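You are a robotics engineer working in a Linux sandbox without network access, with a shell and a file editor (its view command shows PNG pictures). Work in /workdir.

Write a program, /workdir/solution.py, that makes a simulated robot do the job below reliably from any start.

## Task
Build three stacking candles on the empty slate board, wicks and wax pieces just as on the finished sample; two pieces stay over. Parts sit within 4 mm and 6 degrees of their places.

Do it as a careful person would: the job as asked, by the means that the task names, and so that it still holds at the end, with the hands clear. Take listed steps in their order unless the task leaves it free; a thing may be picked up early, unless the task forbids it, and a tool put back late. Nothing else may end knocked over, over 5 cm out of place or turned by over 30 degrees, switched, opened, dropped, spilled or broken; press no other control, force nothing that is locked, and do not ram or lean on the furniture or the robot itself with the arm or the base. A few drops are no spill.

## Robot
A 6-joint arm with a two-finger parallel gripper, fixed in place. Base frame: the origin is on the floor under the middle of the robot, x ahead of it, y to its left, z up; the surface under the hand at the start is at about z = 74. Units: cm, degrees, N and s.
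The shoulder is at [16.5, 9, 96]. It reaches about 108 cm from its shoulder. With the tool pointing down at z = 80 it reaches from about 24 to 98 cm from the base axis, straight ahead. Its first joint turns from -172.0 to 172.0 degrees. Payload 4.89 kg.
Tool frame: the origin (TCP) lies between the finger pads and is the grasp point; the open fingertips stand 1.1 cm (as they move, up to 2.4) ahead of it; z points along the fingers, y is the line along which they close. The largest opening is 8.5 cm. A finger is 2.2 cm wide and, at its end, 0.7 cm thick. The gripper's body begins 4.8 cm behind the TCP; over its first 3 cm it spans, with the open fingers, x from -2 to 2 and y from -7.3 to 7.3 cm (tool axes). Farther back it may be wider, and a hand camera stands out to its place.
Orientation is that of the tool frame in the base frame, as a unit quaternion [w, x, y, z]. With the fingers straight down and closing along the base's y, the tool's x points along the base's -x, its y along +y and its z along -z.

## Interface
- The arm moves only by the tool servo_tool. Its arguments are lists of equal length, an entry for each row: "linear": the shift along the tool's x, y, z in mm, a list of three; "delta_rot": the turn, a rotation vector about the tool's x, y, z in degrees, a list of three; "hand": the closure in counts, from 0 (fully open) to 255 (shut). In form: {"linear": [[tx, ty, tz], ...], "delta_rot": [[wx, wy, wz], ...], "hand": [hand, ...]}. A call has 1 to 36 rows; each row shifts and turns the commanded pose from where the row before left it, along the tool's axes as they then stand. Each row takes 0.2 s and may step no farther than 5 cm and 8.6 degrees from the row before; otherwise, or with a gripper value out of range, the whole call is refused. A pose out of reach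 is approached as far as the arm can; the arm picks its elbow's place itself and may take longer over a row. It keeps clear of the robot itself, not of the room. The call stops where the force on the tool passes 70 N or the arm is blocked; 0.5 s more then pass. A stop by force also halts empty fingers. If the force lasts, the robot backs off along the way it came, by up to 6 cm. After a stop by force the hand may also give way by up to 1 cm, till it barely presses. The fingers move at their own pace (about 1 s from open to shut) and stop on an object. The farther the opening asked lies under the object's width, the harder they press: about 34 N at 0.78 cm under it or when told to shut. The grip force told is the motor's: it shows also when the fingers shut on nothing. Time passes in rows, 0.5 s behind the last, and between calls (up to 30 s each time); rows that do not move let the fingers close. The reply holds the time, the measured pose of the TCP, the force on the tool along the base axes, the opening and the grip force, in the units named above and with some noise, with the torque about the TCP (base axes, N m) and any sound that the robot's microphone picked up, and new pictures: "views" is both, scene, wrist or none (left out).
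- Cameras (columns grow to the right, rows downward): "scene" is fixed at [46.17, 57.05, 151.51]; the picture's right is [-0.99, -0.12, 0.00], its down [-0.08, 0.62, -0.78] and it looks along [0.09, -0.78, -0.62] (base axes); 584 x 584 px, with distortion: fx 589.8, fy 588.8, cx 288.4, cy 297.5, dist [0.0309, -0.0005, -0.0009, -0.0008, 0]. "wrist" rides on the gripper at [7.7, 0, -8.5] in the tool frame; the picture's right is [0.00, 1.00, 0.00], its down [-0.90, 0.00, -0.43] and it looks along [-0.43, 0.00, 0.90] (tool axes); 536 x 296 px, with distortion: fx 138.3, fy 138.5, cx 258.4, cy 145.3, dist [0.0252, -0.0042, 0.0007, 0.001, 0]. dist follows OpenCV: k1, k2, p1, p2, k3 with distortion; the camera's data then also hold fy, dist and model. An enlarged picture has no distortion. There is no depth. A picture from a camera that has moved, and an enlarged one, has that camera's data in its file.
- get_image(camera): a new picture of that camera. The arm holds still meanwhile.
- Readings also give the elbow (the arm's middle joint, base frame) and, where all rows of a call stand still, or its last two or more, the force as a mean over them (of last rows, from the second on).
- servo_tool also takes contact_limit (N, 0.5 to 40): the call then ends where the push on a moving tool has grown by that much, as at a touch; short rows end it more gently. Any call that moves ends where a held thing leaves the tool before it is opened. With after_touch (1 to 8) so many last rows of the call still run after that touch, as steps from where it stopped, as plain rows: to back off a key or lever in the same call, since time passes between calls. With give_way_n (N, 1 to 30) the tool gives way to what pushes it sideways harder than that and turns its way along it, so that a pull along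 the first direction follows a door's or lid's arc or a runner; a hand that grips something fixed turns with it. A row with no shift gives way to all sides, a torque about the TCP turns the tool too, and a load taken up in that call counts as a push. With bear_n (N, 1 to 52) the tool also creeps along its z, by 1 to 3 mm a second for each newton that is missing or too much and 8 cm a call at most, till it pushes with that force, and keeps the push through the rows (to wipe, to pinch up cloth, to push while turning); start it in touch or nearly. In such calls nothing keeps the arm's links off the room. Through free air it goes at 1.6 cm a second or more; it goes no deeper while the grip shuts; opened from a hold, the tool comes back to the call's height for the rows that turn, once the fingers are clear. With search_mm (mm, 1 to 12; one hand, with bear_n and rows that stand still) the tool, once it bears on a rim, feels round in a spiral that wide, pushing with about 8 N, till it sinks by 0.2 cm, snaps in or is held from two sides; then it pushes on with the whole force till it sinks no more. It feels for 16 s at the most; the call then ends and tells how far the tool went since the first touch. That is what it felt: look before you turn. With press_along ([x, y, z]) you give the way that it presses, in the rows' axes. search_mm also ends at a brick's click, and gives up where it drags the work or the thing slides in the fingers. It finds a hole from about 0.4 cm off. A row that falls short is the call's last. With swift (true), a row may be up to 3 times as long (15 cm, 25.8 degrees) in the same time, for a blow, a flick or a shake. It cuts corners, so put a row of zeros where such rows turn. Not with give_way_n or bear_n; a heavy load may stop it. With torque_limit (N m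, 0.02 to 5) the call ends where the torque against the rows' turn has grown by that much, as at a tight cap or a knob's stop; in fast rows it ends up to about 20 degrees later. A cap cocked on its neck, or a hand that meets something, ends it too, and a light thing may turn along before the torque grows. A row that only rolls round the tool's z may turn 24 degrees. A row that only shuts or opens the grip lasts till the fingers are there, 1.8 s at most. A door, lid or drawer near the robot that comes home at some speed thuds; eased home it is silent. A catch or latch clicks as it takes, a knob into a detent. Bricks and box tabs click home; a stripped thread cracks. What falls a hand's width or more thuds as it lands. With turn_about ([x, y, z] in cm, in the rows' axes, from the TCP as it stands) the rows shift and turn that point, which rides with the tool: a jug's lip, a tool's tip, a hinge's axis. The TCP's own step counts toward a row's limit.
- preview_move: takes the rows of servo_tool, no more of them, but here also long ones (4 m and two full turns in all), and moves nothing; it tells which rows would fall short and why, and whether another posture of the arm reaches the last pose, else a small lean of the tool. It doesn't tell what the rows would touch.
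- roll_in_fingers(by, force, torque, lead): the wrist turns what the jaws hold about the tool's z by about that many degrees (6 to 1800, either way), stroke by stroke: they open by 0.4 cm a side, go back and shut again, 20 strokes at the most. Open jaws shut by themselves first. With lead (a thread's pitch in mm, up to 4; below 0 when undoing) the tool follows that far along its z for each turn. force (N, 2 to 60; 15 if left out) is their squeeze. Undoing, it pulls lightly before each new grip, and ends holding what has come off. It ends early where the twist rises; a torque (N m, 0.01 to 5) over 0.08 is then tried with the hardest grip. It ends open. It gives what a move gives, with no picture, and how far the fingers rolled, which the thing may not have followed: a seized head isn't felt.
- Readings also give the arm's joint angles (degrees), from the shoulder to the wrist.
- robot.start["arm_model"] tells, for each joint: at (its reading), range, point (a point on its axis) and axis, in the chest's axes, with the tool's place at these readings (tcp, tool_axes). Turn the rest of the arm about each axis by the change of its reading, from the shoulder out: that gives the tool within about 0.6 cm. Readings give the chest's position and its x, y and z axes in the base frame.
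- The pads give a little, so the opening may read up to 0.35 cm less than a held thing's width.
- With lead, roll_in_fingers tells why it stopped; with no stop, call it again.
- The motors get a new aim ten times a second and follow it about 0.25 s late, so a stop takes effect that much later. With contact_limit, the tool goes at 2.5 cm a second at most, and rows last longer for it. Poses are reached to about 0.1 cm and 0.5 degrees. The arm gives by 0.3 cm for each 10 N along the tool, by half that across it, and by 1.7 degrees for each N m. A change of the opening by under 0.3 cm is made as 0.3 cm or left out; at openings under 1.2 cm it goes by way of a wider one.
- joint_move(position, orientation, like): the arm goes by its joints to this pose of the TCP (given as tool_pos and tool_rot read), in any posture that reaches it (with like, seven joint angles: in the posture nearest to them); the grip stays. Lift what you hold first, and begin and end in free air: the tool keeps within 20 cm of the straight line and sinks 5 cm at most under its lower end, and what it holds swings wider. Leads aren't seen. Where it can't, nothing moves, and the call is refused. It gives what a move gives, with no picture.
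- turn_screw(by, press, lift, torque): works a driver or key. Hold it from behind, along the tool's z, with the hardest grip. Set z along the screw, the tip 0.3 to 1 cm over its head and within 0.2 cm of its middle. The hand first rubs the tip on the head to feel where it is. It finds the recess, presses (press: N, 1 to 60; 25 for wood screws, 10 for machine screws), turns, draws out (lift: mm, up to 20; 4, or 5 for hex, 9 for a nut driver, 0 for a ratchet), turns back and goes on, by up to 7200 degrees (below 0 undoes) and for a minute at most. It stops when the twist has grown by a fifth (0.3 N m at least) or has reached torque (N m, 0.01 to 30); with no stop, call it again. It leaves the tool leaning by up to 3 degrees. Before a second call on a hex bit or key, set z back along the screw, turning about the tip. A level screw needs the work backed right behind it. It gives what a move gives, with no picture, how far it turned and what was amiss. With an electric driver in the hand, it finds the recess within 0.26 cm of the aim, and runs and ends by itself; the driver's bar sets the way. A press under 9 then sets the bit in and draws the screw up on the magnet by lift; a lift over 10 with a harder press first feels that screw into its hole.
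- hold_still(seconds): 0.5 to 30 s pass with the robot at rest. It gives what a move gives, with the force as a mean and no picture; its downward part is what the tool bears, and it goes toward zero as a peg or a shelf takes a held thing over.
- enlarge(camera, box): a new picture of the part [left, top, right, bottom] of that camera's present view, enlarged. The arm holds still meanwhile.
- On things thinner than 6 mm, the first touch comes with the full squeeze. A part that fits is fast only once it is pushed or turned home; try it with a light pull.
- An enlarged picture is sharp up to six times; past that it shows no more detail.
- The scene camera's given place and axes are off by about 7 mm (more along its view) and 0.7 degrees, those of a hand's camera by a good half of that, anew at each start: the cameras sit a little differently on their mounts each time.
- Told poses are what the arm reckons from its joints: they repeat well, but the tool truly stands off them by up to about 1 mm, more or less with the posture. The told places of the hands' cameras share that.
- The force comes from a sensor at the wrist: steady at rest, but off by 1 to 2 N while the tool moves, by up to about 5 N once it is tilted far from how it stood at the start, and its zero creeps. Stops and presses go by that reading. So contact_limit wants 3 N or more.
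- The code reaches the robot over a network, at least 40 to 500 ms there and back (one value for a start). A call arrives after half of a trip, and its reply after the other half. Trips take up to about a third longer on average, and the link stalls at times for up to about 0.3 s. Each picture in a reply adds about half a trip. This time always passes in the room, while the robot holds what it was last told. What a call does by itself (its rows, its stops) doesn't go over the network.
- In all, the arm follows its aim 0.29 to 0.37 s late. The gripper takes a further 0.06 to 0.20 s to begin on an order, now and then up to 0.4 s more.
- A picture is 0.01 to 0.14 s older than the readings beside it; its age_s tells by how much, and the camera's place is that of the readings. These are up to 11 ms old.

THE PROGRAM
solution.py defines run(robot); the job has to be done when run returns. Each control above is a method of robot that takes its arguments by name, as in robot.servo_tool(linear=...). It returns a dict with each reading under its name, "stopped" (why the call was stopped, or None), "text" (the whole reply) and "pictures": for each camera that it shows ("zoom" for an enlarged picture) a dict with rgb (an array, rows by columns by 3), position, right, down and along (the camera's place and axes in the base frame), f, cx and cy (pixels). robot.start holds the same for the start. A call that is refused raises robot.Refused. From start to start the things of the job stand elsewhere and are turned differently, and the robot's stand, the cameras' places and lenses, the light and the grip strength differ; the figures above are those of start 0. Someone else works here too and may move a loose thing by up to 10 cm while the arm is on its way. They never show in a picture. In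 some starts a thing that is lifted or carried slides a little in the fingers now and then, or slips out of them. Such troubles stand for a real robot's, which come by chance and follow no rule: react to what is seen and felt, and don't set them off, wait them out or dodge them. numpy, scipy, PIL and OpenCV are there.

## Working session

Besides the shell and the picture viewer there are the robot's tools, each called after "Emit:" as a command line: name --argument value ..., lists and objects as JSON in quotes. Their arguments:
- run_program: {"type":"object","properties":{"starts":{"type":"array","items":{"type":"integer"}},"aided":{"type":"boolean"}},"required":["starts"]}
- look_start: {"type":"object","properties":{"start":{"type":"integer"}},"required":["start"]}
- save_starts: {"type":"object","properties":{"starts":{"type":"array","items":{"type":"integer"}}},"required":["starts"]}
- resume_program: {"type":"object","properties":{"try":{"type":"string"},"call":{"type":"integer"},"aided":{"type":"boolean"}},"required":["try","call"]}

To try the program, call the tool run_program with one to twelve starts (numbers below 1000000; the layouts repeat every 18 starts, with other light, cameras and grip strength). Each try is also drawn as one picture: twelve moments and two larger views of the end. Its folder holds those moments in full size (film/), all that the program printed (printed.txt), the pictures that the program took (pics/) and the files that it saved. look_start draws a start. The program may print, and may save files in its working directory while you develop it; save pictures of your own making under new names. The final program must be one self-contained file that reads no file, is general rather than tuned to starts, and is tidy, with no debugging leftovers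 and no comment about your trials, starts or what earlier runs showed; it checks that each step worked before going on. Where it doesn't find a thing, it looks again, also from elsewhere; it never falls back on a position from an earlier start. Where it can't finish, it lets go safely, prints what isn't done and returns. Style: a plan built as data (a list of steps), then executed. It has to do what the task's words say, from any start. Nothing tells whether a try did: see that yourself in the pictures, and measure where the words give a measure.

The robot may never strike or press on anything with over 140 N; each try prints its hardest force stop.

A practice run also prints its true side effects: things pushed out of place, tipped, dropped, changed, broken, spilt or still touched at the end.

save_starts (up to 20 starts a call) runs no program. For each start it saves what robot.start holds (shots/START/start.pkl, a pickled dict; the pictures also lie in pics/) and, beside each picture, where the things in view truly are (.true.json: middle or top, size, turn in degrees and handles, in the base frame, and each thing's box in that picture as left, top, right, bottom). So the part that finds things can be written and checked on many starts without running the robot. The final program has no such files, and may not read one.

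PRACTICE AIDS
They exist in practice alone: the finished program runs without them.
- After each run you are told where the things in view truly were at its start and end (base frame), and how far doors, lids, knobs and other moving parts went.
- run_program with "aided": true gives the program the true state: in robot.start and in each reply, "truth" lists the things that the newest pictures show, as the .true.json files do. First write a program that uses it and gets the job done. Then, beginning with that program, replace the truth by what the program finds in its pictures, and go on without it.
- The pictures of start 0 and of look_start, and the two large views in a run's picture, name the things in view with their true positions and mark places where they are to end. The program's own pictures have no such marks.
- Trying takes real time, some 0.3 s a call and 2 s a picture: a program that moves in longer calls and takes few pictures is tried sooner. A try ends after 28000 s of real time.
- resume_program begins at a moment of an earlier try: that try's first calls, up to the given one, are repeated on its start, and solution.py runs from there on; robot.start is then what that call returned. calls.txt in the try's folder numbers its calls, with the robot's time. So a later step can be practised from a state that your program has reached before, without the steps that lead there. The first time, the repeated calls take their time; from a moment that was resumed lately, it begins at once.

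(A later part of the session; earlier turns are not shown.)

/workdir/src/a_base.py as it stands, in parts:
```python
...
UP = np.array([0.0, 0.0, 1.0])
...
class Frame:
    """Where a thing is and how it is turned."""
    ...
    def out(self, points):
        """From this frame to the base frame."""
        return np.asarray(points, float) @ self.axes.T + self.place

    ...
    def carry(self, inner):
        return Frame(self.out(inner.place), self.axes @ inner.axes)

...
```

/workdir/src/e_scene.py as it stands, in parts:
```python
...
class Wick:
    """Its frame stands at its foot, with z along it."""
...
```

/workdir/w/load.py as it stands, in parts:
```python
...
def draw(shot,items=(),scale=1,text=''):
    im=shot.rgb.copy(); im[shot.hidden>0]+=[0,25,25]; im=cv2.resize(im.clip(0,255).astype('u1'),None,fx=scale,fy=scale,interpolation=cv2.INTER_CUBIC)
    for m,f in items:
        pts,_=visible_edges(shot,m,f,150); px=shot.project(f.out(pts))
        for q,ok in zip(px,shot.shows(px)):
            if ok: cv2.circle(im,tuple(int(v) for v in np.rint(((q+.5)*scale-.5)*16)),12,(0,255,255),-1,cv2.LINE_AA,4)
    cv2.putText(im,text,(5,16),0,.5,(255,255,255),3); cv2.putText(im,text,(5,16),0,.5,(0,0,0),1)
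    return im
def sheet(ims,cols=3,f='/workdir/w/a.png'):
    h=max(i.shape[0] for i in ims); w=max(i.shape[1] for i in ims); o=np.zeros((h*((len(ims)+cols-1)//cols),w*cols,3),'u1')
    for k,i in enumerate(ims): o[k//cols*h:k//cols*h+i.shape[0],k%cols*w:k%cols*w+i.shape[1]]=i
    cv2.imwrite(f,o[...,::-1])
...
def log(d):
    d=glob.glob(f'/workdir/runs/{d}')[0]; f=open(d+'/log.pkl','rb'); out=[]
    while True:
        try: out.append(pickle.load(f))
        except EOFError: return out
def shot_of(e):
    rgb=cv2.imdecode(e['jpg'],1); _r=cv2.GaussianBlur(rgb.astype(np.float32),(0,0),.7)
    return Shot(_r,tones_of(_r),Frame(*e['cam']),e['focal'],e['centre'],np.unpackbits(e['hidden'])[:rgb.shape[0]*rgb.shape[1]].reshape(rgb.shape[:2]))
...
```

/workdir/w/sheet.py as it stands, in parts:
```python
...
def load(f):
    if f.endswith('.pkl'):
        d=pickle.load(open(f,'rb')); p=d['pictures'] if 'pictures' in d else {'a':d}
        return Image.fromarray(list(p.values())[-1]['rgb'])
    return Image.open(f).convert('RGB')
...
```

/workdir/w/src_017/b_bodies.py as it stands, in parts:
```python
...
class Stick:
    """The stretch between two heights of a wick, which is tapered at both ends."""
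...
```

Emit:
run_program --starts '[7,10,11,12,13,14,15,16,17]' --aided true

```text
start 7: the program ran to its end; ended at 1632 s after 846 calls; force stops 0; side effects: none; picture: runs/019_start7/film.png
truly, at the start (base frame, cm): slate candle board middle [49.7, -37.0, 75.2], turned -135.0 degrees; short wooden wick middle [67.3, -26.0, 81.9], turned -133.0 degrees; blue wax disc middle [52.9, -51.1, 74.8], turned -173.0 degrees; cream wax cube middle [81.4, -0.7, 75.7], turned -45.0 degrees; red ribbed wax drum middle [54.4, -18.3, 75.4], turned 7.0 degrees; yellow wax cone middle [47.8, -24.8, 75.8], turned -50.0 degrees; long wooden wick middle [71.1, -28.8, 84.7], turned -133.0 degrees; green wax cube middle [74.4, 7.7, 75.7], turned -97.0 degrees; cream wax ball middle [34.8, -50.5, 75.9], turned -133.0 degrees; yellow ribbed wax drum middle [29.5, -37.1, 75.4], turned -179.0 degrees; blue wax cube middle [83.0, -21.1, 75.7], turned -134.0 degrees; pink wax ball middle [42.2, -21.1, 75.9], turned 128.0 degrees; medium wooden wick middle [63.7, -22.6, 83.2], turned -133.0 degrees; purple ribbed wax drum middle [8.4, -60.8, 75.4], turned 71.0 degrees; yellow wax disc middle [72.4, -4.7, 74.8], turned 43.0 degrees; green wax ball middle [76.4, -17.9, 75.9], turned -164.0 degrees
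truly, at the end (base frame, cm): slate candle board middle [49.7, -37.0, 75.2], turned -135.0 degrees; short wooden wick middle [56.3, -30.1, 82.0], turned -131.0 degrees; blue wax disc middle [56.3, -30.1, 77.2], turned -173.0 degrees; cream wax cube middle [56.4, -30.2, 79.7], turned -89.0 degrees; red ribbed wax drum middle [56.2, -30.1, 82.8], turned -15.0 degrees; yellow wax cone middle [56.2, -30.1, 86.0], turned -80.0 degrees; long wooden wick middle [49.6, -36.9, 84.9], turned -130.0 degrees; green wax cube middle [49.6, -36.9, 78.1], turned -90.0 degrees; cream wax ball middle [49.6, -36.8, 81.7], turned -133.0 degrees; yellow ribbed wax drum middle [49.6, -36.9, 85.0], turned 164.0 degrees; blue wax cube middle [49.5, -36.9, 88.1], turned -90.0 degrees; pink wax ball middle [49.6, -36.9, 91.7], turned 143.0 degrees; medium wooden wick middle [49.5, -47.8, 76.7], turned -121.0 degrees; purple ribbed wax drum middle [42.5, -43.4, 78.2], turned 133.0 degrees; yellow wax disc middle [72.4, -4.7, 74.8], turned 43.0 degrees; green wax ball middle [91.2, -5.5, 75.9], turned 166.0 degrees
Trouble with 'stand the wick of candle 3': the wick does not go into its socket.
Trouble with 'stand the wick of candle 3': the wick does not go into its socket.
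Trouble with 'stand the wick of candle 3': the wick does not stand in its socket.
Trouble with 'stand the wick of candle 3': the wick does not stand in its socket.
Trouble with 'put the drum, piece 1, on candle 3': the wick does not stand in its socket.
Trouble with 'put the drum, piece 1, on candle 3': the wick does not stand in its socket.
Trouble with 'put the drum, piece 1, on candle 3': the wick does not stand in its socket.
Trouble with 'put the drum, piece 1, on candle 3': the wick does not stand in its socket.
Trouble with 'put the drum, piece 1, on candle 3': the piece is not on its seat.
Trouble with 'put the drum, piece 1, on candle 3': the wick does not stand in its socket.
Not done: put the drum, piece 1, on candle 3.
Not done: put the disc, piece 2, on candle 3.
Not done: put the ball, piece 3, on candle 3.
Not done: put the hexagon, piece 4, on candle 3.
Not done: put the cone, piece 5, on candle 3.

start 10: the program ran to its end; ended at 477 s after 288 calls; force stops 0; side effects: none; picture: runs/019_start10/film.png
truly, at the start (base frame, cm): slate candle board middle [61.2, -49.2, 75.2], turned -134.0 degrees; short wooden wick middle [77.5, -37.1, 81.9], turned -136.0 degrees; blue wax disc middle [26.0, -80.8, 74.8], turned -132.0 degrees; cream wax cube middle [76.6, -13.1, 75.7], turned 37.0 degrees; red ribbed wax drum middle [75.7, -55.9, 75.4], turned 148.0 degrees; yellow wax cone middle [39.3, -66.9, 75.8], turned 35.0 degrees; long wooden wick middle [81.1, -40.2, 84.7], turned -136.0 degrees; green wax cube middle [95.6, -23.0, 75.7], turned -127.0 degrees; cream wax ball middle [35.9, -74.6, 75.9], turned -9.0 degrees; yellow ribbed wax drum middle [43.2, -58.5, 75.4], turned 77.0 degrees; blue wax cube middle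 [88.6, -6.3, 75.7], turned 113.0 degrees; pink wax ball middle [61.5, -26.3, 75.9], turned -179.0 degrees; medium wooden wick middle [74.1, -33.6, 83.2], turned -136.0 degrees; purple ribbed wax drum middle [66.0, -65.6, 75.4], turned 164.0 degrees; yellow wax disc middle [94.3, -35.7, 74.8], turned 161.0 degrees; green wax ball middle [70.2, -27.7, 75.9], turned -138.0 degrees
truly, at the end (base frame, cm): slate candle board middle [61.2, -49.2, 75.2], turned -134.0 degrees; short wooden wick middle [72.2, -46.8, 76.1], turned -131.0 degrees; blue wax disc middle [26.0, -80.8, 74.8], turned -132.0 degrees; cream wax cube middle [76.6, -13.1, 75.7], turned 37.0 degrees; red ribbed wax drum middle [58.3, -69.0, 75.4], turned 180.0 degrees; yellow wax cone middle [39.3, -66.9, 75.8], turned 35.0 degrees; long wooden wick middle [81.1, -40.0, 84.7], turned -136.0 degrees; green wax cube middle [95.6, -23.0, 75.7], turned -127.0 degrees; cream wax ball middle [35.9, -74.6, 75.9], turned -9.0 degrees; yellow ribbed wax drum middle [43.2, -58.5, 75.4], turned 77.0 degrees; blue wax cube middle [88.6, -6.3, 75.7], turned 113.0 degrees; pink wax ball middle [61.5, -26.3, 75.9], turned -179.0 degrees; medium wooden wick middle [54.6, -56.0, 83.2], turned -135.0 degrees; purple ribbed wax drum middle [66.0, -65.6, 75.4], turned 164.0 degrees; yellow wax disc middle [94.3, -35.7, 74.8], turned 161.0 degrees; green wax ball middle [70.2, -27.7, 75.9], turned -138.0 degrees
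Trouble with 'stand the wick of candle 1': the wick does not stand in its socket.
Trouble with 'stand the wick of candle 1': the wick does not stand in its socket.
Trouble with 'stand the wick of candle 1': the wick does not stand in its socket.
Trouble with 'stand the wick of candle 1': the wick does not stand in its socket.
Trouble with 'stand the wick of candle 1': the wick does not stand in its socket.
Trouble with 'stand the wick of candle 1': the wick does not stand in its socket.
Not done: stand the wick of candle 1.
Not done: stand the wick of candle 2.
Not done: put the disc, piece 1, on candle 1.
Not done: put the cube, piece 2, on candle 1.
Not done: put the drum, piece 3, on candle 1.
Not done: put the cone, piece 4, on candle 1.
Not done: put the cube, piece 1, on candle 2.
Not done: put the ball, piece 2, on candle 2.
Not done: put the drum, piece 3, on candle 2.
Not done: put the cube, piece 4, on candle 2.
Not done: put the ball, piece 5, on candle 2.
Not done: put the drum, piece 1, on candle 3.
Not done: put the disc, piece 2, on candle 3.
Not done: put the ball, piece 3, on candle 3.
Not done: put the hexagon, piece 4, on candle 3.
Not done: put the cone, piece 5, on candle 3.

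start 11: the program ran to its end; ended at 1340 s after 733 calls; force stops 0; side effects: none; picture: runs/019_start11/film.png
truly, at the start (base frame, cm): slate candle board middle [61.4, -58.3, 75.2], turned 51.0 degrees; short wooden wick middle [68.0, -36.4, 81.9], turned -129.0 degrees; blue wax disc middle [46.5, -52.8, 74.8], turned 22.0 degrees; cream wax cube middle [55.5, -30.2, 75.7], turned 43.0 degrees; red ribbed wax drum middle [84.8, -7.9, 75.4], turned 79.0 degrees; yellow wax cone middle [18.6, -76.3, 75.8], turned 153.0 degrees; long wooden wick middle [71.9, -39.0, 84.7], turned -129.0 degrees; green wax cube middle [87.1, -33.8, 75.7], turned 59.0 degrees; cream wax ball middle [29.3, -72.5, 75.9], turned -68.0 degrees; yellow ribbed wax drum middle [39.2, -48.2, 75.4], turned 159.0 degrees; blue wax cube middle [69.3, -17.9, 75.7], turned 171.0 degrees; pink wax ball middle [56.7, -44.0, 75.9], turned -127.0 degrees; medium wooden wick middle [64.1, -33.2, 83.2], turned -129.0 degrees; purple ribbed wax drum middle [25.6, -65.6, 75.4], turned 92.0 degrees; yellow wax disc middle [81.1, -21.1, 74.8], turned 65.0 degrees; green wax ball middle [64.0, -22.9, 75.9], turned -132.0 degrees
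truly, at the end (base frame, cm): slate candle board middle [59.7, -57.0, 75.2], turned 51.0 degrees; blue wax disc middle [53.6, -64.3, 77.2], turned 28.0 degrees; cream wax cube middle [53.6, -64.3, 79.7], turned 6.0 degrees; red ribbed wax drum middle [53.5, -64.3, 82.8], turned 82.0 degrees; yellow wax cone middle [53.6, -64.3, 86.0], turned 159.0 degrees; long wooden wick middle [59.7, -57.0, 84.8], turned -122.0 degrees; green wax cube middle [59.6, -57.0, 78.1], turned 96.0 degrees; cream wax ball middle [59.6, -57.0, 81.7], turned -56.0 degrees; yellow ribbed wax drum middle [59.6, -57.0, 85.0], turned 142.0 degrees; blue wax cube middle [59.6, -57.0, 88.1], turned -174.0 degrees; pink wax ball middle [59.6, -57.0, 91.7], turned -115.0 degrees; medium wooden wick middle [65.5, -49.5, 83.3], turned -123.0 degrees; purple ribbed wax drum middle [65.5, -49.5, 77.8], turned 81.0 degrees; yellow wax disc middle [65.5, -49.6, 80.0], turned 71.0 degrees; green wax ball middle [65.5, -49.6, 82.7], turned -126.0 degrees; cream wax hexagon middle [65.5, -49.6, 85.7], turned 52.0 degrees
Trouble with 'draw the board out from the sill': the board is still too near to the wall.
Trouble with 'put the cube, piece 1, on candle 2': the piece is not where it was.
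Trouble with 'put the hexagon, piece 4, on candle 3': the hand did not arrive (stopped in row 6: the held thing left the tool; the commanded pose is now the measured one).
The three candles are built.

start 12: the program ran to its end; ended at 1031 s after 651 calls; force stops 0; side effects: none; picture: runs/019_start12/film.png
truly, at the start (base frame, cm): slate candle board middle [58.6, -33.8, 75.2], turned -134.0 degrees; short wooden wick middle [74.8, -19.0, 81.9], turned -129.0 degrees; blue wax disc middle [35.9, -39.4, 74.8], turned 112.0 degrees; cream wax cube middle [62.6, -11.3, 75.7], turned -82.0 degrees; red ribbed wax drum middle [89.8, -23.1, 75.4], turned -138.0 degrees; yellow wax cone middle [29.3, -47.9, 75.8], turned -155.0 degrees; long wooden wick middle [78.8, -21.7, 84.7], turned -129.0 degrees; green wax cube middle [81.5, 6.0, 75.7], turned -5.0 degrees; cream wax ball middle [26.3, -71.7, 75.9], turned -120.0 degrees; yellow ribbed wax drum middle [67.9, -40.8, 75.4], turned 93.0 degrees; blue wax cube middle [93.0, 0.1, 75.7], turned 148.0 degrees; pink wax ball middle [57.3, -18.5, 75.9], turned 149.0 degrees; medium wooden wick middle [71.0, -15.9, 83.2], turned -129.0 degrees; purple ribbed wax drum middle [33.6, -57.1, 75.4], turned 124.0 degrees; yellow wax disc middle [94.9, -15.9, 74.8], turned 116.0 degrees; green wax ball middle [69.1, -6.1, 75.9], turned -63.0 degrees
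truly, at the end (base frame, cm): slate candle board middle [61.1, -35.5, 75.2], turned -135.0 degrees; blue wax disc middle [67.6, -28.6, 77.2], turned 113.0 degrees; cream wax cube middle [67.6, -28.6, 79.7], turned -89.0 degrees; red ribbed wax drum middle [67.7, -28.7, 82.8], turned -135.0 degrees; yellow wax cone middle [67.8, -28.7, 86.0], turned -152.0 degrees; green wax cube middle [61.1, -35.6, 78.1], turned 1.0 degrees; cream wax ball middle [61.2, -35.5, 81.7], turned -130.0 degrees; yellow ribbed wax drum middle [61.1, -35.5, 85.0], turned 75.0 degrees; blue wax cube middle [61.1, -35.5, 88.1], turned -179.0 degrees; pink wax ball middle [61.1, -35.4, 91.7], turned 165.0 degrees; medium wooden wick middle [54.3, -42.2, 83.3], turned -126.0 degrees; yellow wax disc middle [54.3, -42.1, 80.0], turned 118.0 degrees; green wax ball middle [54.3, -42.2, 82.7], turned -62.0 degrees; cream wax hexagon middle [54.3, -42.2, 85.7], turned 105.0 degrees; red wax cone middle [54.3, -42.2, 88.6], turned -98.0 degrees; blue wax ball middle [50.8, -23.9, 75.9], turned -135.0 degrees
Trouble with 'stand the wick of candle 3': the board is not where it was.
The three candles are built.

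start 13: the program ran to its end; ended at 1208 s after 628 calls; force stops 0; side effects: none; picture: runs/019_start13/film.png
truly, at the start (base frame, cm): slate candle board middle [61.8, -43.8, 75.2], turned -135.0 degrees; short wooden wick middle [79.1, -29.4, 81.9], turned -141.0 degrees; blue wax disc middle [28.9, -58.0, 74.8], turned 126.0 degrees; cream wax cube middle [65.1, -21.7, 75.7], turned 109.0 degrees; red ribbed wax drum middle [79.4, -46.0, 75.4], turned -78.0 degrees; yellow wax cone middle [27.5, -69.6, 75.8], turned -169.0 degrees; long wooden wick middle [82.4, -32.8, 84.7], turned -141.0 degrees; green wax cube middle [73.5, -16.4, 75.7], turned 77.0 degrees; cream wax ball middle [69.8, -54.2, 75.9], turned -131.0 degrees; yellow ribbed wax drum middle [48.6, -41.3, 75.4], turned 38.0 degrees; blue wax cube middle [100.9, -10.7, 75.7], turned -32.0 degrees; pink wax ball middle [60.3, -28.0, 75.9], turned -65.0 degrees; medium wooden wick middle [76.0, -25.5, 83.2], turned -141.0 degrees; purple ribbed wax drum middle [40.3, -59.0, 75.4], turned -105.0 degrees; yellow wax disc middle [102.5, -20.8, 74.8], turned 18.0 degrees; green wax ball middle [86.8, -11.1, 75.9], turned -85.0 degrees
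truly, at the end (base frame, cm): slate candle board middle [61.8, -43.8, 75.2], turned -135.0 degrees; blue wax disc middle [68.4, -36.9, 77.2], turned 126.0 degrees; cream wax cube middle [68.4, -37.0, 79.7], turned -179.0 degrees; red ribbed wax drum middle [68.5, -37.0, 82.8], turned -74.0 degrees; yellow wax cone middle [68.5, -37.0, 86.0], turned -169.0 degrees; green wax cube middle [61.8, -43.7, 78.1], turned 90.0 degrees; cream wax ball middle [61.8, -43.8, 81.7], turned -124.0 degrees; yellow ribbed wax drum middle [61.8, -43.8, 85.0], turned 76.0 degrees; blue wax cube middle [61.8, -43.7, 88.1], turned -90.0 degrees; pink wax ball middle [61.8, -43.7, 91.7], turned -64.0 degrees; medium wooden wick middle [55.0, -50.5, 83.3], turned -141.0 degrees; purple ribbed wax drum middle [55.1, -50.5, 77.8], turned -105.0 degrees; yellow wax disc middle [55.0, -50.4, 80.0], turned 18.0 degrees; green wax ball middle [55.0, -50.4, 82.7], turned -86.0 degrees; cream wax hexagon middle [55.1, -50.4, 85.7], turned 45.0 degrees; red wax cone middle [55.1, -50.5, 88.6], turned -135.0 degrees
The three candles are built.

start 14: the program ran to its end; ended at 1033 s after 632 calls; force stops 0; side effects: none; picture: runs/019_start14/film.png
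truly, at the start (base frame, cm): slate candle board middle [58.3, -55.1, 75.2], turned -138.0 degrees; short wooden wick middle [77.3, -43.1, 81.9], turned -150.0 degrees; blue wax disc middle [39.2, -68.5, 74.8], turned -152.0 degrees; cream wax cube middle [72.9, -59.8, 75.7], turned -60.0 degrees; red ribbed wax drum middle [84.8, -36.5, 75.4], turned 99.0 degrees; yellow wax cone middle [59.8, -70.8, 75.8], turned -8.0 degrees; long wooden wick middle [80.0, -46.9, 84.7], turned -150.0 degrees; green wax cube middle [85.0, -18.5, 75.7], turned -62.0 degrees; cream wax ball middle [25.2, -83.2, 75.9], turned -133.0 degrees; yellow ribbed wax drum middle [33.8, -77.5, 75.4], turned -127.0 degrees; blue wax cube middle [57.9, -38.0, 75.7], turned -52.0 degrees; pink wax ball middle [77.0, -21.9, 75.9], turned -32.0 degrees; medium wooden wick middle [74.8, -38.8, 83.2], turned -150.0 degrees; purple ribbed wax drum middle [25.6, -70.5, 75.4], turned -3.0 degrees; yellow wax disc middle [99.3, -32.0, 74.8], turned 149.0 degrees; green wax ball middle [67.8, -28.2, 75.9], turned -136.0 degrees
truly, at the end (base frame, cm): slate candle board middle [58.3, -55.1, 75.2], turned -138.0 degrees; short wooden wick middle [65.3, -48.7, 82.0], turned -149.0 degrees; blue wax disc middle [65.2, -48.7, 77.2], turned -154.0 degrees; cream wax cube middle [65.2, -48.7, 79.7], turned -93.0 degrees; red ribbed wax drum middle [65.2, -48.7, 82.8], turned 72.0 degrees; yellow wax cone middle [65.2, -48.7, 86.0], turned -40.0 degrees; long wooden wick middle [58.2, -55.1, 84.8], turned -148.0 degrees; green wax cube middle [58.1, -55.1, 78.1], turned -93.0 degrees; cream wax ball middle [58.2, -55.1, 81.7], turned -135.0 degrees; yellow ribbed wax drum middle [58.2, -55.1, 85.0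], turned -138.0 degrees; blue wax cube middle [58.1, -55.1, 88.1], turned -93.0 degrees; pink wax ball middle [58.2, -55.0, 91.7], turned -34.0 degrees; medium wooden wick middle [51.1, -61.5, 83.3], turned -150.0 degrees; purple ribbed wax drum middle [51.1, -61.4, 77.8], turned 12.0 degrees; yellow wax disc middle [51.1, -61.5, 80.0], turned 146.0 degrees; green wax ball middle [51.0, -61.5, 82.7], turned -139.0 degrees
The three candles are built.

start 15: the program ran to its end; ended at 1050 s after 631 calls; force stops 0; side effects: none; picture: runs/019_start15/film.png
truly, at the start (base frame, cm): slate candle board middle [63.9, -45.3, 75.2], turned -136.0 degrees; short wooden wick middle [79.0, -31.3, 81.9], turned -142.0 degrees; blue wax disc middle [43.9, -48.0, 74.8], turned -179.0 degrees; cream wax cube middle [79.9, -45.4, 75.7], turned -97.0 degrees; red ribbed wax drum middle [87.5, -25.9, 75.4], turned 176.0 degrees; yellow wax cone middle [40.9, -63.7, 75.8], turned -105.0 degrees; long wooden wick middle [82.2, -34.8, 84.7], turned -142.0 degrees; green wax cube middle [83.8, -7.7, 75.7], turned -57.0 degrees; cream wax ball middle [36.0, -70.7, 75.9], turned -42.0 degrees; yellow ribbed wax drum middle [46.9, -36.0, 75.4], turned 44.0 degrees; blue wax cube middle [92.4, -13.2, 75.7], turned 133.0 degrees; pink wax ball middle [67.0, -24.2, 75.9], turned 158.0 degrees; medium wooden wick middle [75.9, -27.4, 83.2], turned -142.0 degrees; purple ribbed wax drum middle [30.0, -62.3, 75.4], turned -148.0 degrees; yellow wax disc middle [94.0, -31.9, 74.8], turned 62.0 degrees; green wax ball middle [62.4, -19.2, 75.9], turned 129.0 degrees
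truly, at the end (base frame, cm): slate candle board middle [63.9, -45.3, 75.2], turned -136.0 degrees; blue wax disc middle [70.7, -38.5, 77.2], turned 180.0 degrees; cream wax cube middle [70.6, -38.6, 79.7], turned -91.0 degrees; red ribbed wax drum middle [70.8, -38.6, 82.8], turned 164.0 degrees; yellow wax cone middle [70.7, -38.6, 86.0], turned -106.0 degrees; green wax cube middle [64.0, -45.2, 78.1], turned -91.0 degrees; cream wax ball middle [63.9, -45.2, 81.7], turned -44.0 degrees; yellow ribbed wax drum middle [63.9, -45.1, 85.0], turned 13.0 degrees; blue wax cube middle [63.9, -45.2, 88.1], turned 89.0 degrees; pink wax ball middle [63.8, -45.2, 91.7], turned 157.0 degrees; medium wooden wick middle [57.1, -51.8, 83.3], turned -137.0 degrees; yellow wax disc middle [57.0, -51.7, 80.0], turned 60.0 degrees; green wax ball middle [57.0, -51.7, 82.7], turned 127.0 degrees; cream wax hexagon middle [57.1, -51.7, 85.7], turned -76.0 degrees; red wax cone middle [57.0, -51.7, 88.6], turned -165.0 degrees; blue wax ball middle [54.3, -34.5, 75.9], turned -135.0 degrees
The three candles are built.

start 16: the program ran to its end; ended at 1276 s after 660 calls; force stops 0; side effects: none; picture: runs/019_start16/film.png
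truly, at the start (base frame, cm): slate candle board middle [70.4, -50.5, 75.2], turned 38.0 degrees; short wooden wick middle [80.9, -30.9, 81.9], turned -132.0 degrees; blue wax disc middle [51.8, -49.1, 74.8], turned 62.0 degrees; cream wax cube middle [66.0, -21.3, 75.7], turned -98.0 degrees; red ribbed wax drum middle [93.1, -31.7, 75.4], turned -125.0 degrees; yellow wax cone middle [33.0, -54.7, 75.8], turned -106.0 degrees; long wooden wick middle [84.7, -33.7, 84.7], turned -132.0 degrees; green wax cube middle [59.5, -26.9, 75.7], turned -162.0 degrees; cream wax ball middle [25.0, -64.0, 75.9], turned -129.0 degrees; yellow ribbed wax drum middle [48.0, -38.9, 75.4], turned -117.0 degrees; blue wax cube middle [87.4, -3.9, 75.7], turned 129.0 degrees; pink wax ball middle [56.5, -42.5, 75.9], turned -176.0 degrees; medium wooden wick middle [77.3, -27.6, 83.2], turned -132.0 degrees; purple ribbed wax drum middle [47.5, -58.4, 75.4], turned -129.0 degrees; yellow wax disc middle [94.4, -21.9, 74.8], turned -113.0 degrees; green wax ball middle [80.3, -9.5, 75.9], turned 45.0 degrees
truly, at the end (base frame, cm): slate candle board middle [68.3, -47.9, 75.2], turned 39.0 degrees; blue wax disc middle [60.8, -53.7, 77.2], turned 25.0 degrees; cream wax cube middle [60.9, -53.8, 79.7], turned -96.0 degrees; red ribbed wax drum middle [60.8, -53.9, 82.8], turned -141.0 degrees; yellow wax cone middle [60.8, -53.8, 86.0], turned -113.0 degrees; green wax cube middle [68.3, -47.9, 78.1], turned 174.0 degrees; cream wax ball middle [68.2, -47.9, 81.7], turned -136.0 degrees; yellow ribbed wax drum middle [68.2, -48.0, 85.0], turned -142.0 degrees; blue wax cube middle [68.3, -47.8, 88.1], turned 84.0 degrees; pink wax ball middle [68.2, -48.0, 91.7], turned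 -167.0 degrees; medium wooden wick middle [75.7, -41.9, 83.3], turned -138.0 degrees; purple ribbed wax drum middle [75.6, -41.9, 77.8], turned -141.0 degrees; yellow wax disc middle [75.6, -41.9, 80.0], turned -119.0 degrees; green wax ball middle [75.6, -42.0, 82.7], turned 39.0 degrees; cream wax hexagon middle [75.6, -41.9, 85.7], turned -21.0 degrees; red wax cone middle [75.7, -41.9, 88.6], turned -49.0 degrees
Trouble with 'draw the board out from the sill': the board is still too near to the wall.
The three candles are built.

start 17: the program ran to its end; ended at 1128 s after 625 calls; force stops 0; side effects: none; picture: runs/019_start17/film.png
truly, at the start (base frame, cm): slate candle board middle [68.3, -39.9, 75.2], turned -136.0 degrees; short wooden wick middle [81.1, -24.0, 81.9], turned -134.0 degrees; blue wax disc middle [50.4, -51.8, 74.8], turned -137.0 degrees; cream wax cube middle [79.3, -46.2, 75.7], turned -94.0 degrees; red ribbed wax drum middle [89.1, -32.7, 75.4], turned -138.0 degrees; yellow wax cone middle [27.1, -68.9, 75.8], turned 57.0 degrees; long wooden wick middle [84.8, -27.0, 84.7], turned -134.0 degrees; green wax cube middle [92.4, -3.5, 75.7], turned 53.0 degrees; cream wax ball middle [34.5, -54.6, 75.9], turned -29.0 degrees; yellow ribbed wax drum middle [39.0, -46.0, 75.4], turned 135.0 degrees; blue wax cube middle [101.7, -6.7, 75.7], turned -90.0 degrees; pink wax ball middle [69.3, -23.0, 75.9], turned -114.0 degrees; medium wooden wick middle [77.5, -20.6, 83.2], turned -134.0 degrees; purple ribbed wax drum middle [23.8, -60.5, 75.4], turned 156.0 degrees; yellow wax disc middle [96.7, -18.1, 74.8], turned 81.0 degrees; green wax ball middle [79.8, -8.2, 75.9], turned -97.0 degrees
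truly, at the end (base frame, cm): slate candle board middle [68.3, -39.9, 75.2], turned -136.0 degrees; short wooden wick middle [75.0, -33.2, 82.0], turned -132.0 degrees; blue wax disc middle [75.0, -33.2, 77.2], turned -122.0 degrees; cream wax cube middle [75.0, -33.2, 79.7], turned -91.0 degrees; red ribbed wax drum middle [74.9, -33.2, 82.8], turned -166.0 degrees; yellow wax cone middle [75.0, -33.2, 86.0], turned 57.0 degrees; long wooden wick middle [68.2, -39.9, 84.9], turned -134.0 degrees; green wax cube middle [68.2, -39.8, 78.1], turned 90.0 degrees; cream wax ball middle [68.3, -39.9, 81.7], turned -30.0 degrees; yellow ribbed wax drum middle [68.2, -39.8, 85.0], turned 105.0 degrees; blue wax cube middle [68.2, -39.9, 88.1], turned -91.0 degrees; pink wax ball middle [68.2, -40.0, 91.7], turned -115.0 degrees; medium wooden wick middle [61.4, -46.5, 83.3], turned -131.0 degrees; purple ribbed wax drum middle [61.5, -46.5, 77.8], turned 164.0 degrees; yellow wax disc middle [61.3, -46.5, 80.0], turned 80.0 degrees; green wax ball middle [61.4, -46.5, 82.7], turned -97.0 degrees
The three candles are built.
```

```bash
cd /workdir && grep -A32 "stand the wick of candle 1 $" runs/019_start10/notes.txt | cut -c1-220; echo; grep -A75 "stand the wick of candle 3 $" runs/019_start7/notes.txt | cut -c1-220 | sed 's/STOP stopped in/STOP/; s/the force on the tool changed by as much as was asked; the commanded pose now lies on the r//'; echo; grep -A12 "put the hexagon, piece 4, on candle 3 $" runs/019_start11/notes.txt | cut -c1-250
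```

```text
#161 t=256 stand the wick of candle 1 
    align take_wick pic 85 Stick [-0.04 -0.04  0.  ] rot [-0.1  0.1 -0. ]
    edge_support take_wick pic 85 Stick 0.76
    close_on take_wick pic 85 width 0.60 pose [ 77.09 -36.41  81.12 -44.52  34.96]
    align insert_wick pic 86 Stick [ 0.   -0.02 -0.52] rot [ 0. -0.  0.]
    align insert_wick pic 86 Lines [ 0.12 -0.04  0.  ] rot [0. 0. 0.]
    edge_support insert_wick pic 86 Lines 0.61
  #179 ['follow', 'feel', 'insert_wick', 'stand_wick'] STOP stopped in row 13: the force on the tool changed by as much as was asked; the commanded pose now lies on the r [67.32, -41.73, 82.83] [0.3, -0.3, -0.7] 0.6 []
    align inspect pic 90 Lines [0.08 0.13 0.  ] rot [ 0.  0. -0.]
    edge_support inspect pic 90 Lines 0.58
    align inspect pic 90 Stick [-0.    0.01  0.  ] rot [-0. -0. -0.]
    edge_support inspect pic 90 Stick 0.22
  FAILED the wick does not stand in its socket ['stand_wick', 'inspect']
#199 t=319 stand the wick of candle 1 (attempt 1)
    align inspect pic 99 Lines [0.08 0.08 0.  ] rot [ 0.  0. -0.]
    edge_support inspect pic 99 Lines 0.57
    align inspect pic 99 Stick [-0. -0.  0.] rot [-0.  0.  0.]
    edge_support inspect pic 99 Stick 0.21
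  FAILED the wick does not stand in its socket ['stand_wick', 'inspect']
#217 t=350 stand the wick of candle 1 (attempt 2)
    align inspect pic 108 Lines [-0.03  0.09  0.  ] rot [ 0.   0.  -0.1]
    edge_support inspect pic 108 Lines 0.64
    align inspect pic 108 Stick [-0.    0.02 -0.  ] rot [0.1 0.  0. ]
    edge_support inspect pic 108 Stick 0.25
  FAILED the wick does not stand in its socket ['stand_wick', 'inspect']
#235 t=380 stand the wick of candle 1 (attempt 3)
    align inspect pic 117 Lines [0.08 0.05 0.  ] rot [ 0.  0. -0.]
    edge_support inspect pic 117 Lines 0.48
    align inspect pic 117 Stick [ 0.   -0.01 -0.02] rot [-0.  0.  0.]
    edge_support inspect pic 117 Stick 0.29
  FAILED the wick does not stand in its socket ['stand_wick', 'inspect']
#262 t=428 stand the wick of candle 1 (attempt 4)
    align inspect pic 130 Lines [-0.02  0.06  0.  ] rot [ 0.  0. -0.]

#173 t=322 stand the wick of candle 3 
    align take_wick pic 85 Stick [-0. -0.  0.] rot [-0.  0. -0.]
    edge_support take_wick pic 85 Stick 0.68
    close_on take_wick pic 85 width 0.60 pose [ 62.94 -21.89  81.1  -44.83  35.05]
    align insert_wick pic 86 Stick [ 0.03  0.01 -0.07] rot [-0.  0.  0.]
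    align insert_wick pic 86 Lines [-0.03  0.03  0.  ] rot [0. 0. 0.]
    edge_support insert_wick pic 86 Lines 0.77
  #189 ['follow', 'feel', 'insert_wick', 'stand_wick'] STOP row 5: o [42.35, -42.98, 83.11] [0.0, -1.6, 1.6] 0.6 []
    align insert_wick pic 87 Stick [0.01 0.   0.01] rot [-0.1  0.1  0. ]
    align insert_wick pic 87 Lines [-0.05  0.02  0.  ] rot [0. 0. 0.]
    edge_support insert_wick pic 87 Lines 0.76
  #198 ['follow', 'feel', 'insert_wick', 'stand_wick'] STOP row 5: o [42.32, -43.0, 83.11] [-0.8, -1.3, 1.2] 0.6 []
    align insert_wick pic 88 Stick [ 0.01 -0.   -0.14] rot [ 0. -0.  0.]
    align insert_wick pic 88 Lines [-0.04  0.05  0.  ] rot [0. 0. 0.]
    edge_support insert_wick pic 88 Lines 0.78
  #207 ['follow', 'feel', 'insert_wick', 'stand_wick'] STOP row 7: o [42.23, -42.96, 83.11] [-0.7, -2.1, 2.4] 0.6 []
  FAILED the wick does not go into its socket ['stand_wick', 'insert_wick']
#232 t=424 stand the wick of candle 3 (attempt 1)
    align insert_wick pic 102 Stick [ 0.   -0.02 -0.12] rot [ 0.1 -0.1 -0. ]
    align insert_wick pic 102 Lines [-0.01  0.03  0.  ] rot [0. 0. 0.]
    edge_support insert_wick pic 102 Lines 0.76
  #241 ['follow', 'feel', 'insert_wick', 'stand_wick'] STOP row 7: o [42.27, -42.98, 83.16] [-0.8, -0.8, 2.6] 0.6 []
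    align insert_wick pic 103 Stick [ 0.01  0.   -0.03] rot [ 0. -0.  0.]
    align insert_wick pic 103 Lines [-0.02  0.03  0.  ] rot [0. 0. 0.]
    edge_support insert_wick pic 103 Lines 0.73
  #248 ['follow', 'feel', 'insert_wick', 'stand_wick'] STOP row 7: o [42.26, -42.94, 83.14] [-0.6, -1.3, 1.8] 0.6 []
    align insert_wick pic 104 Stick [ 0.   -0.01 -0.05] rot [-0.1  0.1 -0. ]
    align insert_wick pic 104 Lines [-0.01  0.02  0.  ] rot [0. 0. 0.]
    edge_support insert_wick pic 104 Lines 0.75
  #255 ['follow', 'feel', 'insert_wick', 'stand_wick'] STOP row 8: o [42.24, -43.03, 83.15] [-0.6, -1.4, 2.1] 0.6 []
  FAILED the wick does not go into its socket ['stand_wick', 'insert_wick']
#280 t=511 stand the wick of candle 3 (attempt 2)
    align insert_wick pic 118 Stick [ 0.01 -0.   -0.36] rot [ 0.1 -0.1  0. ]
    align insert_wick pic 118 Lines [-0.04  0.04  0.  ] rot [0. 0. 0.]
    edge_support insert_wick pic 118 Lines 0.80
  #287 ['follow', 'feel', 'insert_wick', 'stand_wick'] STOP row 11:  [42.09, -43.17, 83.15] [-1.0, -0.6, 2.8] 0.6 []
    align insert_wick pic 119 Stick [ 0.01 -0.01 -0.36] rot [-0.2  0.1 -0. ]
    align insert_wick pic 119 Lines [-0.04  0.05  0.  ] rot [0. 0. 0.]
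    edge_support insert_wick pic 119 Lines 0.78
  #296 ['follow', 'feel', 'insert_wick', 'stand_wick'] STOP row 14:  [42.09, -43.1, 83.17] [-1.1, -0.4, 2.3] 0.6 []
    align inspect pic 123 Lines [-0.12  0.06  0.  ] rot [0. 0. 0.]
    edge_support inspect pic 123 Lines 0.59
    align inspect pic 123 Stick [-0.01 -0.   -0.  ] rot [-0.  0. -0.]
    edge_support inspect pic 123 Stick 0.26
  FAILED the wick does not stand in its socket ['stand_wick', 'inspect']
#325 t=598 stand the wick of candle 3 (attempt 3)
    align inspect pic 136 Lines [-0.08  0.12  0.  ] rot [0. 0. 0.]
    edge_support inspect pic 136 Lines 0.63
    align inspect pic 136 Stick [ 0.01  0.   -0.01] rot [-0.1 -0.1 -0. ]
    edge_support inspect pic 136 Stick 0.32
  FAILED the wick does not stand in its socket ['stand_wick', 'inspect']
#350 t=650 stand the wick of candle 3 (attempt 4)
    align inspect pic 147 Lines [-0.15  0.12  0.  ] rot [ 0.   0.  -0.1]
    edge_support inspect pic 147 Lines 0.57
    align inspect pic 147 Stick [ 0.   -0.    0.01] rot [-0. -0. -0.]
    edge_support inspect pic 147 Stick 0.40
#356 t=659 stand the wick of candle 1 
    align take_wick pic 148 Stick [0. 0. 0.] rot [-0.  0.  0.]
    edge_support take_wick pic 148 Stick 0.82
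    close_on take_wick pic 148 width 0.60 pose [ 66.66 -25.22  81.14 -45.    35.02]
    align insert_wick pic 149 Stick [0.03 0.03 0.06] rot [-0.1  0.1  0. ]
    align insert_wick pic 149 Lines [ 0.13 -0.06  0.  ] rot [0. 0. 0.]
    edge_support insert_wick pic 149 Lines 0.75
    align inspect pic 153 Lines [0.11 0.03 0.  ] rot [0. 0. 0.]
    edge_support inspect pic 153 Lines 0.59
    align inspect pic 153 Stick [ 0.01 -0.    0.05] rot [-0.  -0.1  0. ]
    edge_support inspect pic 153 Stick 0.83
#381 t=707 stand the wick of candle 2 
    align take_wick pic 154 Stick [0.09 0.09 0.  ] rot [ 0.1 -0.1  0. ]
    edge_support take_wick pic 154 Stick 0.73
    close_on take_wick pic 154 width 0.60 pose [ 70.21 -28.58  81.21 -44.98  34.92]
    align insert_wick pic 155 Stick [0.04 0.03 0.05] rot [ 0. -0.  0.]
    align insert_wick pic 155 Lines [ 0.13 -0.09  0.  ] rot [0. 0. 0.]
    edge_support insert_wick pic 155 Lines 0.74
    align inspect pic 159 Lines [ 0.1  -0.01  0.  ] rot [ 0.  0. -0.]
    edge_support inspect pic 159 Lines 0.60

#627 t=1149 put the hexagon, piece 4, on candle 3 
    locate take_piece pic 218 hexagon [0.03 0.03 0.  ] rot [0.  0.  0.1]
    edge_support take_piece pic 218 hexagon 0.79
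    align take_piece pic 219 hexagon [-0.02  0.04  0.04] rot [ 0.   0.  -0.2]
    edge_support take_piece pic 219 hexagon 0.80
    close_on take_piece pic 219 width 4.51 pose [ 20.51 -83.41  76.68 -46.73  34.96]
  #637 ['follow', 'move', 'take_piece', 'thread'] STOP stopped in row 6: the held thing left the tool; the commanded pose is now the measured one [20.48, -83.39, 81.63] [0.1, -0.6, 0.4] 3.37 []
  FAILED the hand did not arrive (stopped in row 6: the held thing left the tool; the commanded pose is now the measured one) ['thread', 'take_piece', 'move']
#668 t=1208 put the hexagon, piece 4, on candle 3 (attempt 1)
    align inspect pic 242 Lines [0.08 0.02 0.  ] rot [ 0.   0.  -0.1]
    edge_support inspect pic 242 Lines 0.61
    align inspect pic 242 Stick [ 0.   -0.    0.02] rot [-0. -0. -0.]
    edge_support inspect pic 242 Stick 0.82
```

```bash
cd /workdir && python - <<'E'
exec(open('/workdir/w/load.py').read())
ims=[]
for d,nm in (('019_start10','short'),('019_start7','medium')):
    L=log(d); k=0
    for e in L:
        if e['tag'].startswith('stand the wick of candle '+('1' if nm=='short' else '3')) and ('insert_wick' in e['by'][:2] or 'take_wick' in e['by'][:2]):
            t=[t for t in e['truth'] if t['name']==nm+' wooden wick']; S=e['state']; w=None
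            if S['hold']: w=Wick(S['held'],Frame(*e['tool']).carry(Frame(*S['hold'])))
            print(d,e['n'],e['by'][1],t and (t[0]['centre'],t[0]['tilt'],t[0]['foot_top_z']),w and (w.frame.out(UP*w.length/2),w.frame.place[2]))
            if k<4 : ims.append(draw(shot_of(e),[(Stick(w.length,0,8),w.frame)] if w else [],1,str(e['n']))); k+=1
sheet(ims,3)
E
```

```text
019_start10 85 take_wick ([77.5, -37.1, 81.9], 2, [74.8, 88.9]) None
019_start10 86 insert_wick ([68.0, -42.5, 84.2], 6, [77.1, 91.2]) (array([ 67.8 , -42.31,  84.38]), np.float64(77.33161561460231))
019_start7 85 take_wick ([63.7, -22.6, 83.2], 2, [74.8, 91.5]) None
019_start7 86 insert_wick ([43.4, -44.1, 85.2], 8, [76.9, 93.5]) (array([ 42.94, -43.65,  85.69]), np.float64(77.34087149613273))
019_start7 87 insert_wick ([43.4, -44.1, 85.3], 8, [76.9, 93.6]) (array([ 42.99, -43.68,  85.69]), np.float64(77.33794614004051))
019_start7 88 insert_wick ([43.3, -44.1, 85.2], 8, [76.9, 93.5]) (array([ 42.92, -43.68,  85.63]), np.float64(77.27519841089119))
019_start7 102 insert_wick ([43.5, -44.2, 85.3], 9, [77.0, 93.6]) (array([ 43.03, -43.64,  85.67]), np.float64(77.31793072989767))
019_start7 103 insert_wick ([43.4, -44.2, 85.4], 10, [77.2, 93.7]) (array([ 42.95, -43.72,  85.7 ]), np.float64(77.3467604994755))
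019_start7 104 insert_wick ([43.5, -44.1, 85.4], 10, [77.2, 93.7]) (array([ 42.98, -43.59,  85.66]), np.float64(77.30985860081162))
019_start7 118 insert_wick ([43.6, -44.1, 85.5], 10, [77.2, 93.7]) (array([ 43.01, -43.64,  85.66]), np.float64(77.3074894385913))
019_start7 119 insert_wick ([43.5, -44.1, 85.8], 10, [77.5, 94.1]) (array([ 42.89, -43.64,  85.65]), np.float64(77.29961253373455))
```

View /workdir/w/a.png

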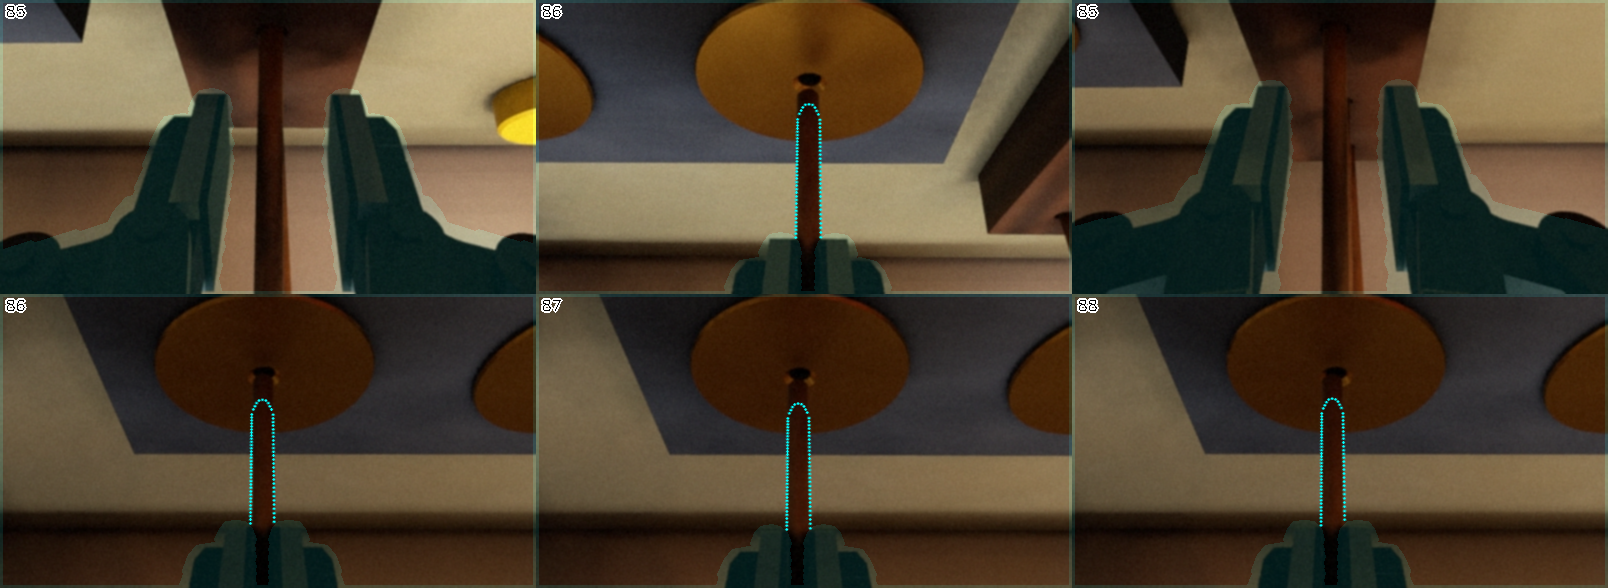

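```bash
cd /workdir && python - <<'E'
import glob,re
import numpy as np
S=[];B=[]
for d in sorted(glob.glob('runs/01[89]_*')):
    t=open(d+'/notes.txt').read()
    for m in re.finditer(r'check_hold pic (\d+) (\w+) \[(.*?)\] lean (\S+)',t):
        v=[float(x) for x in m[3].split()]
        if abs(v[2])>.15 or abs(v[0])>.2: print(d,m[0])
    s=[float(x) for x in re.findall(r'edge_support inspect pic \d+ Stick (\S+)',t)]
    b=[float(x) for x in re.findall(r'edge_support inspect pic \d+ Lines (\S+)',t)]
    m=[float(x) for x in re.findall(r'edge_support misfit_of pic \d+ \w+ (\S+)',t)]
    k=[float(x) for x in re.findall(r'edge_support take_piece pic \d+ \w+ (\S+)',t)]
    f=[float(x) for x in re.findall(r'misfit_of thread pic \d+ (\S+)',t)]
    print(d,'stick',sorted(s)[:4],'board',sorted(b)[:2],'layer',sorted(m)[:2],'take',sorted(k)[:3],'misfit',sorted(f)[-2:])
E
grep -A14 "draw the board" runs/019_start16/notes.txt | cut -c1-200 | head -30;  grep -A12 "draw the board" runs/019_start11/notes.txt | cut -c1-200 | head -20; grep -B8 -A12 "FAILED the board is not" runs/019_start12/notes.txt | cut -c1-200
```

```text
runs/018_start1 stick [0.58, 0.66, 0.71, 0.71] board [0.57, 0.58] layer [0.57, 0.58] take [0.56, 0.6, 0.62] misfit [0.24, 0.31]
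runs/018_start4 check_hold pic 144 drum [-0.22  0.04 -0.09] lean 31.6
runs/018_start4 stick [0.51, 0.56, 0.61, 0.64] board [0.51, 0.52] layer [0.48, 0.51] take [0.56, 0.56, 0.61] misfit [0.33, 0.36]
runs/018_start6 stick [0.8, 0.8, 0.8, 0.8] board [0.61, 0.63] layer [0.67, 0.68] take [0.61, 0.65, 0.67] misfit [0.3, 0.31]
runs/018_start7 stick [] board [] layer [] take [0.66, 0.73] misfit []
runs/018_start8 stick [0.58, 0.77, 0.81, 0.82] board [0.58, 0.6] layer [0.6, 0.71] take [0.64, 0.66, 0.67] misfit [0.46, 0.48]
runs/018_start9 stick [0.63, 0.67, 0.78, 0.79] board [0.56, 0.58] layer [0.63, 0.64] take [0.24, 0.62, 0.63] misfit [0.25, 0.34]
runs/019_start10 stick [0.19, 0.21, 0.22, 0.22] board [0.44, 0.48] layer [] take [0.71, 0.73] misfit []
runs/019_start11 check_hold pic 128 drum [-0.24  0.03 -0.13] lean 32.7
runs/019_start11 stick [0.65, 0.68, 0.75, 0.76] board [0.47, 0.57] layer [0.64, 0.67] take [0.3, 0.57, 0.66] misfit [0.34, 0.37]
runs/019_start12 stick [0.63, 0.65, 0.77, 0.79] board [0.58, 0.6] layer [0.56, 0.59] take [0.57, 0.6, 0.63] misfit [0.37, 0.38]
runs/019_start13 check_hold pic 112 cube [-0.04  0.03 -0.84] lean 28.1
runs/019_start13 check_hold pic 158 cube [-0.14  0.03 -0.29] lean 26.6
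runs/019_start13 stick [0.56, 0.61, 0.66, 0.75] board [0.59, 0.59] layer [0.58, 0.59] take [0.51, 0.6, 0.66] misfit [0.57, 0.59]
runs/019_start14 stick [0.62, 0.64, 0.68, 0.7] board [0.62, 0.63] layer [0.61, 0.65] take [0.56, 0.59, 0.6] misfit [0.38, 0.41]
runs/019_start15 stick [0.68, 0.7, 0.74, 0.79] board [0.63, 0.64] layer [0.62, 0.64] take [0.64, 0.66, 0.67] misfit [0.33, 0.34]
runs/019_start16 stick [0.63, 0.69, 0.69, 0.73] board [0.59, 0.6] layer [0.53, 0.6] take [0.61, 0.62, 0.63] misfit [0.53, 0.64]
runs/019_start17 stick [0.61, 0.62, 0.68, 0.7] board [0.56, 0.57] layer [0.52, 0.57] take [0.6, 0.6, 0.61] misfit [0.43, 0.54]
runs/019_start7 check_hold pic 173 cube [-0.26  0.01 -0.64] lean 27.3
runs/019_start7 check_hold pic 219 cube [-0.05  0.04 -0.73] lean 27.7
runs/019_start7 stick [0.25, 0.26, 0.28, 0.28] board [0.52, 0.54] layer [0.39, 0.51] take [0.6, 0.65, 0.66] misfit [0.31, 0.33]
#121 t=197 draw the board out from the sill 
    locate draw_board pic 77 Lines [ 0.4  -0.61  0.  ] rot [0.  0.  0.6]
    edge_support draw_board pic 77 Lines 0.83
  FAILED the board is still too near to the wall ['draw_board']
#151 t=265 draw the board out from the sill (attempt 1)
    locate draw_board pic 88 Lines [-0.07  0.08  0.  ] rot [0.  0.  0.2]
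    edge_support draw_board pic 88 Lines 0.82
#160 t=290 stand the wick of candle 3 
    align take_wick pic 89 Stick [0.01 0.01 0.  ] rot [ 0.2 -0.2  0. ]
    edge_support take_wick pic 89 Stick 0.81
    close_on take_wick pic 89 width 0.60 pose [ 76.56 -26.9   81.13 -45.18  34.99]
    align insert_wick pic 90 Stick [ 0.02  0.01 -0.04] rot [ 0.1 -0.2 -0. ]
    align insert_wick pic 90 Lines [-0.01 -0.05  0.  ] rot [0. 0. 0.]
    edge_support insert_wick pic 90 Lines 0.69
  #175 ['follow', 'feel', 'insert_wick', 'stand_wick'] STOP stopped in row 12: the force on the tool changed by as much as was asked; the commanded pose now lies on the r [75.18, -41.34, 82.39] [0.7, 
    align insert_wick pic 91 Stick [-0.01 -0.01 -0.07] rot [-0.  0. -0.]
    align insert_wick pic 91 Lines [-0.   -0.02  0.  ] rot [0. 0. 0.]
    edge_support insert_wick pic 91 Lines 0.67
    align inspect pic 95 Lines [-0.04  0.12  0.  ] rot [ 0.   0.  -0.1]
#124 t=191 draw the board out from the sill 
    locate draw_board pic 80 Lines [ 0.13 -0.13  0.  ] rot [0.  0.  0.3]
    edge_support draw_board pic 80 Lines 0.84
  FAILED the board is still too near to the wall ['draw_board']
#152 t=254 draw the board out from the sill (attempt 1)
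    locate draw_board pic 89 Lines [-0.13  0.11  0.  ] rot [ 0.  0. -0.]
    edge_support draw_board pic 89 Lines 0.86
#161 t=278 stand the wick of candle 3 
    align take_wick pic 90 Stick [0.1 0.1 0. ] rot [ 0.4 -0.4 -0. ]
    edge_support take_wick pic 90 Stick 0.91
    close_on take_wick pic 90 width 0.59 pose [ 63.4  -32.82  81.19 -45.26  34.92]
    align insert_wick pic 91 Stick [ 0.02  0.02 -0.1 ] rot [-0.1  0.1 -0. ]
    align insert_wick pic 91 Lines [0.   0.03 0.  ] rot [0. 0. 0.]
    edge_support insert_wick pic 91 Lines 0.61
    align inspect pic 95 Lines [-0.09  0.1   0.  ] rot [0. 0. 0.]
    edge_support inspect pic 95 Lines 0.61
    align inspect pic 95 Stick [ 0.   -0.01  0.02] rot [-0. -0. -0.]
    lower set_down pic 81 short 0.21
#142 t=194 stand the wick of candle 3 
    align take_wick pic 82 Stick [-0.05 -0.05  0.  ] rot [-0.  0. -0.]
    edge_support take_wick pic 82 Stick 0.91
    close_on take_wick pic 82 width 0.60 pose [ 70.22 -15.32  81.2  -45.01  34.88]
    align insert_wick pic 83 Stick [-0.04 -0.04 -0.17] rot [-0.2  0.2 -0. ]
    align insert_wick pic 83 Lines [ 0.03 -0.03  0.  ] rot [0. 0. 0.]
    edge_support insert_wick pic 83 Lines 0.21
  FAILED the board is not where it was ['stand_wick', 'insert_wick']
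#174 t=249 stand the wick of candle 3 (attempt 1)
    align insert_wick pic 91 Stick [ 0.02  0.   -0.22] rot [ 0.1 -0.1 -0. ]
    align insert_wick pic 91 Lines [0.   0.05 0.  ] rot [0. 0. 0.]
    edge_support insert_wick pic 91 Lines 0.78
    align inspect pic 95 Lines [-0.09  0.13  0.  ] rot [0.  0.  0.2]
    edge_support inspect pic 95 Lines 0.67
    align inspect pic 95 Stick [ 0.01 -0.01  0.03] rot [-0. -0. -0.]
    edge_support inspect pic 95 Stick 0.87
#191 t=275 stand the wick of candle 1 
    align take_wick pic 96 Stick [-0.06 -0.06  0.  ] rot [-0.  0.  0.]
    edge_support take_wick pic 96 Stick 0.92
    close_on take_wick pic 96 width 0.60 pose [ 74.21 -18.36  81.16 -44.81  35.29]
```

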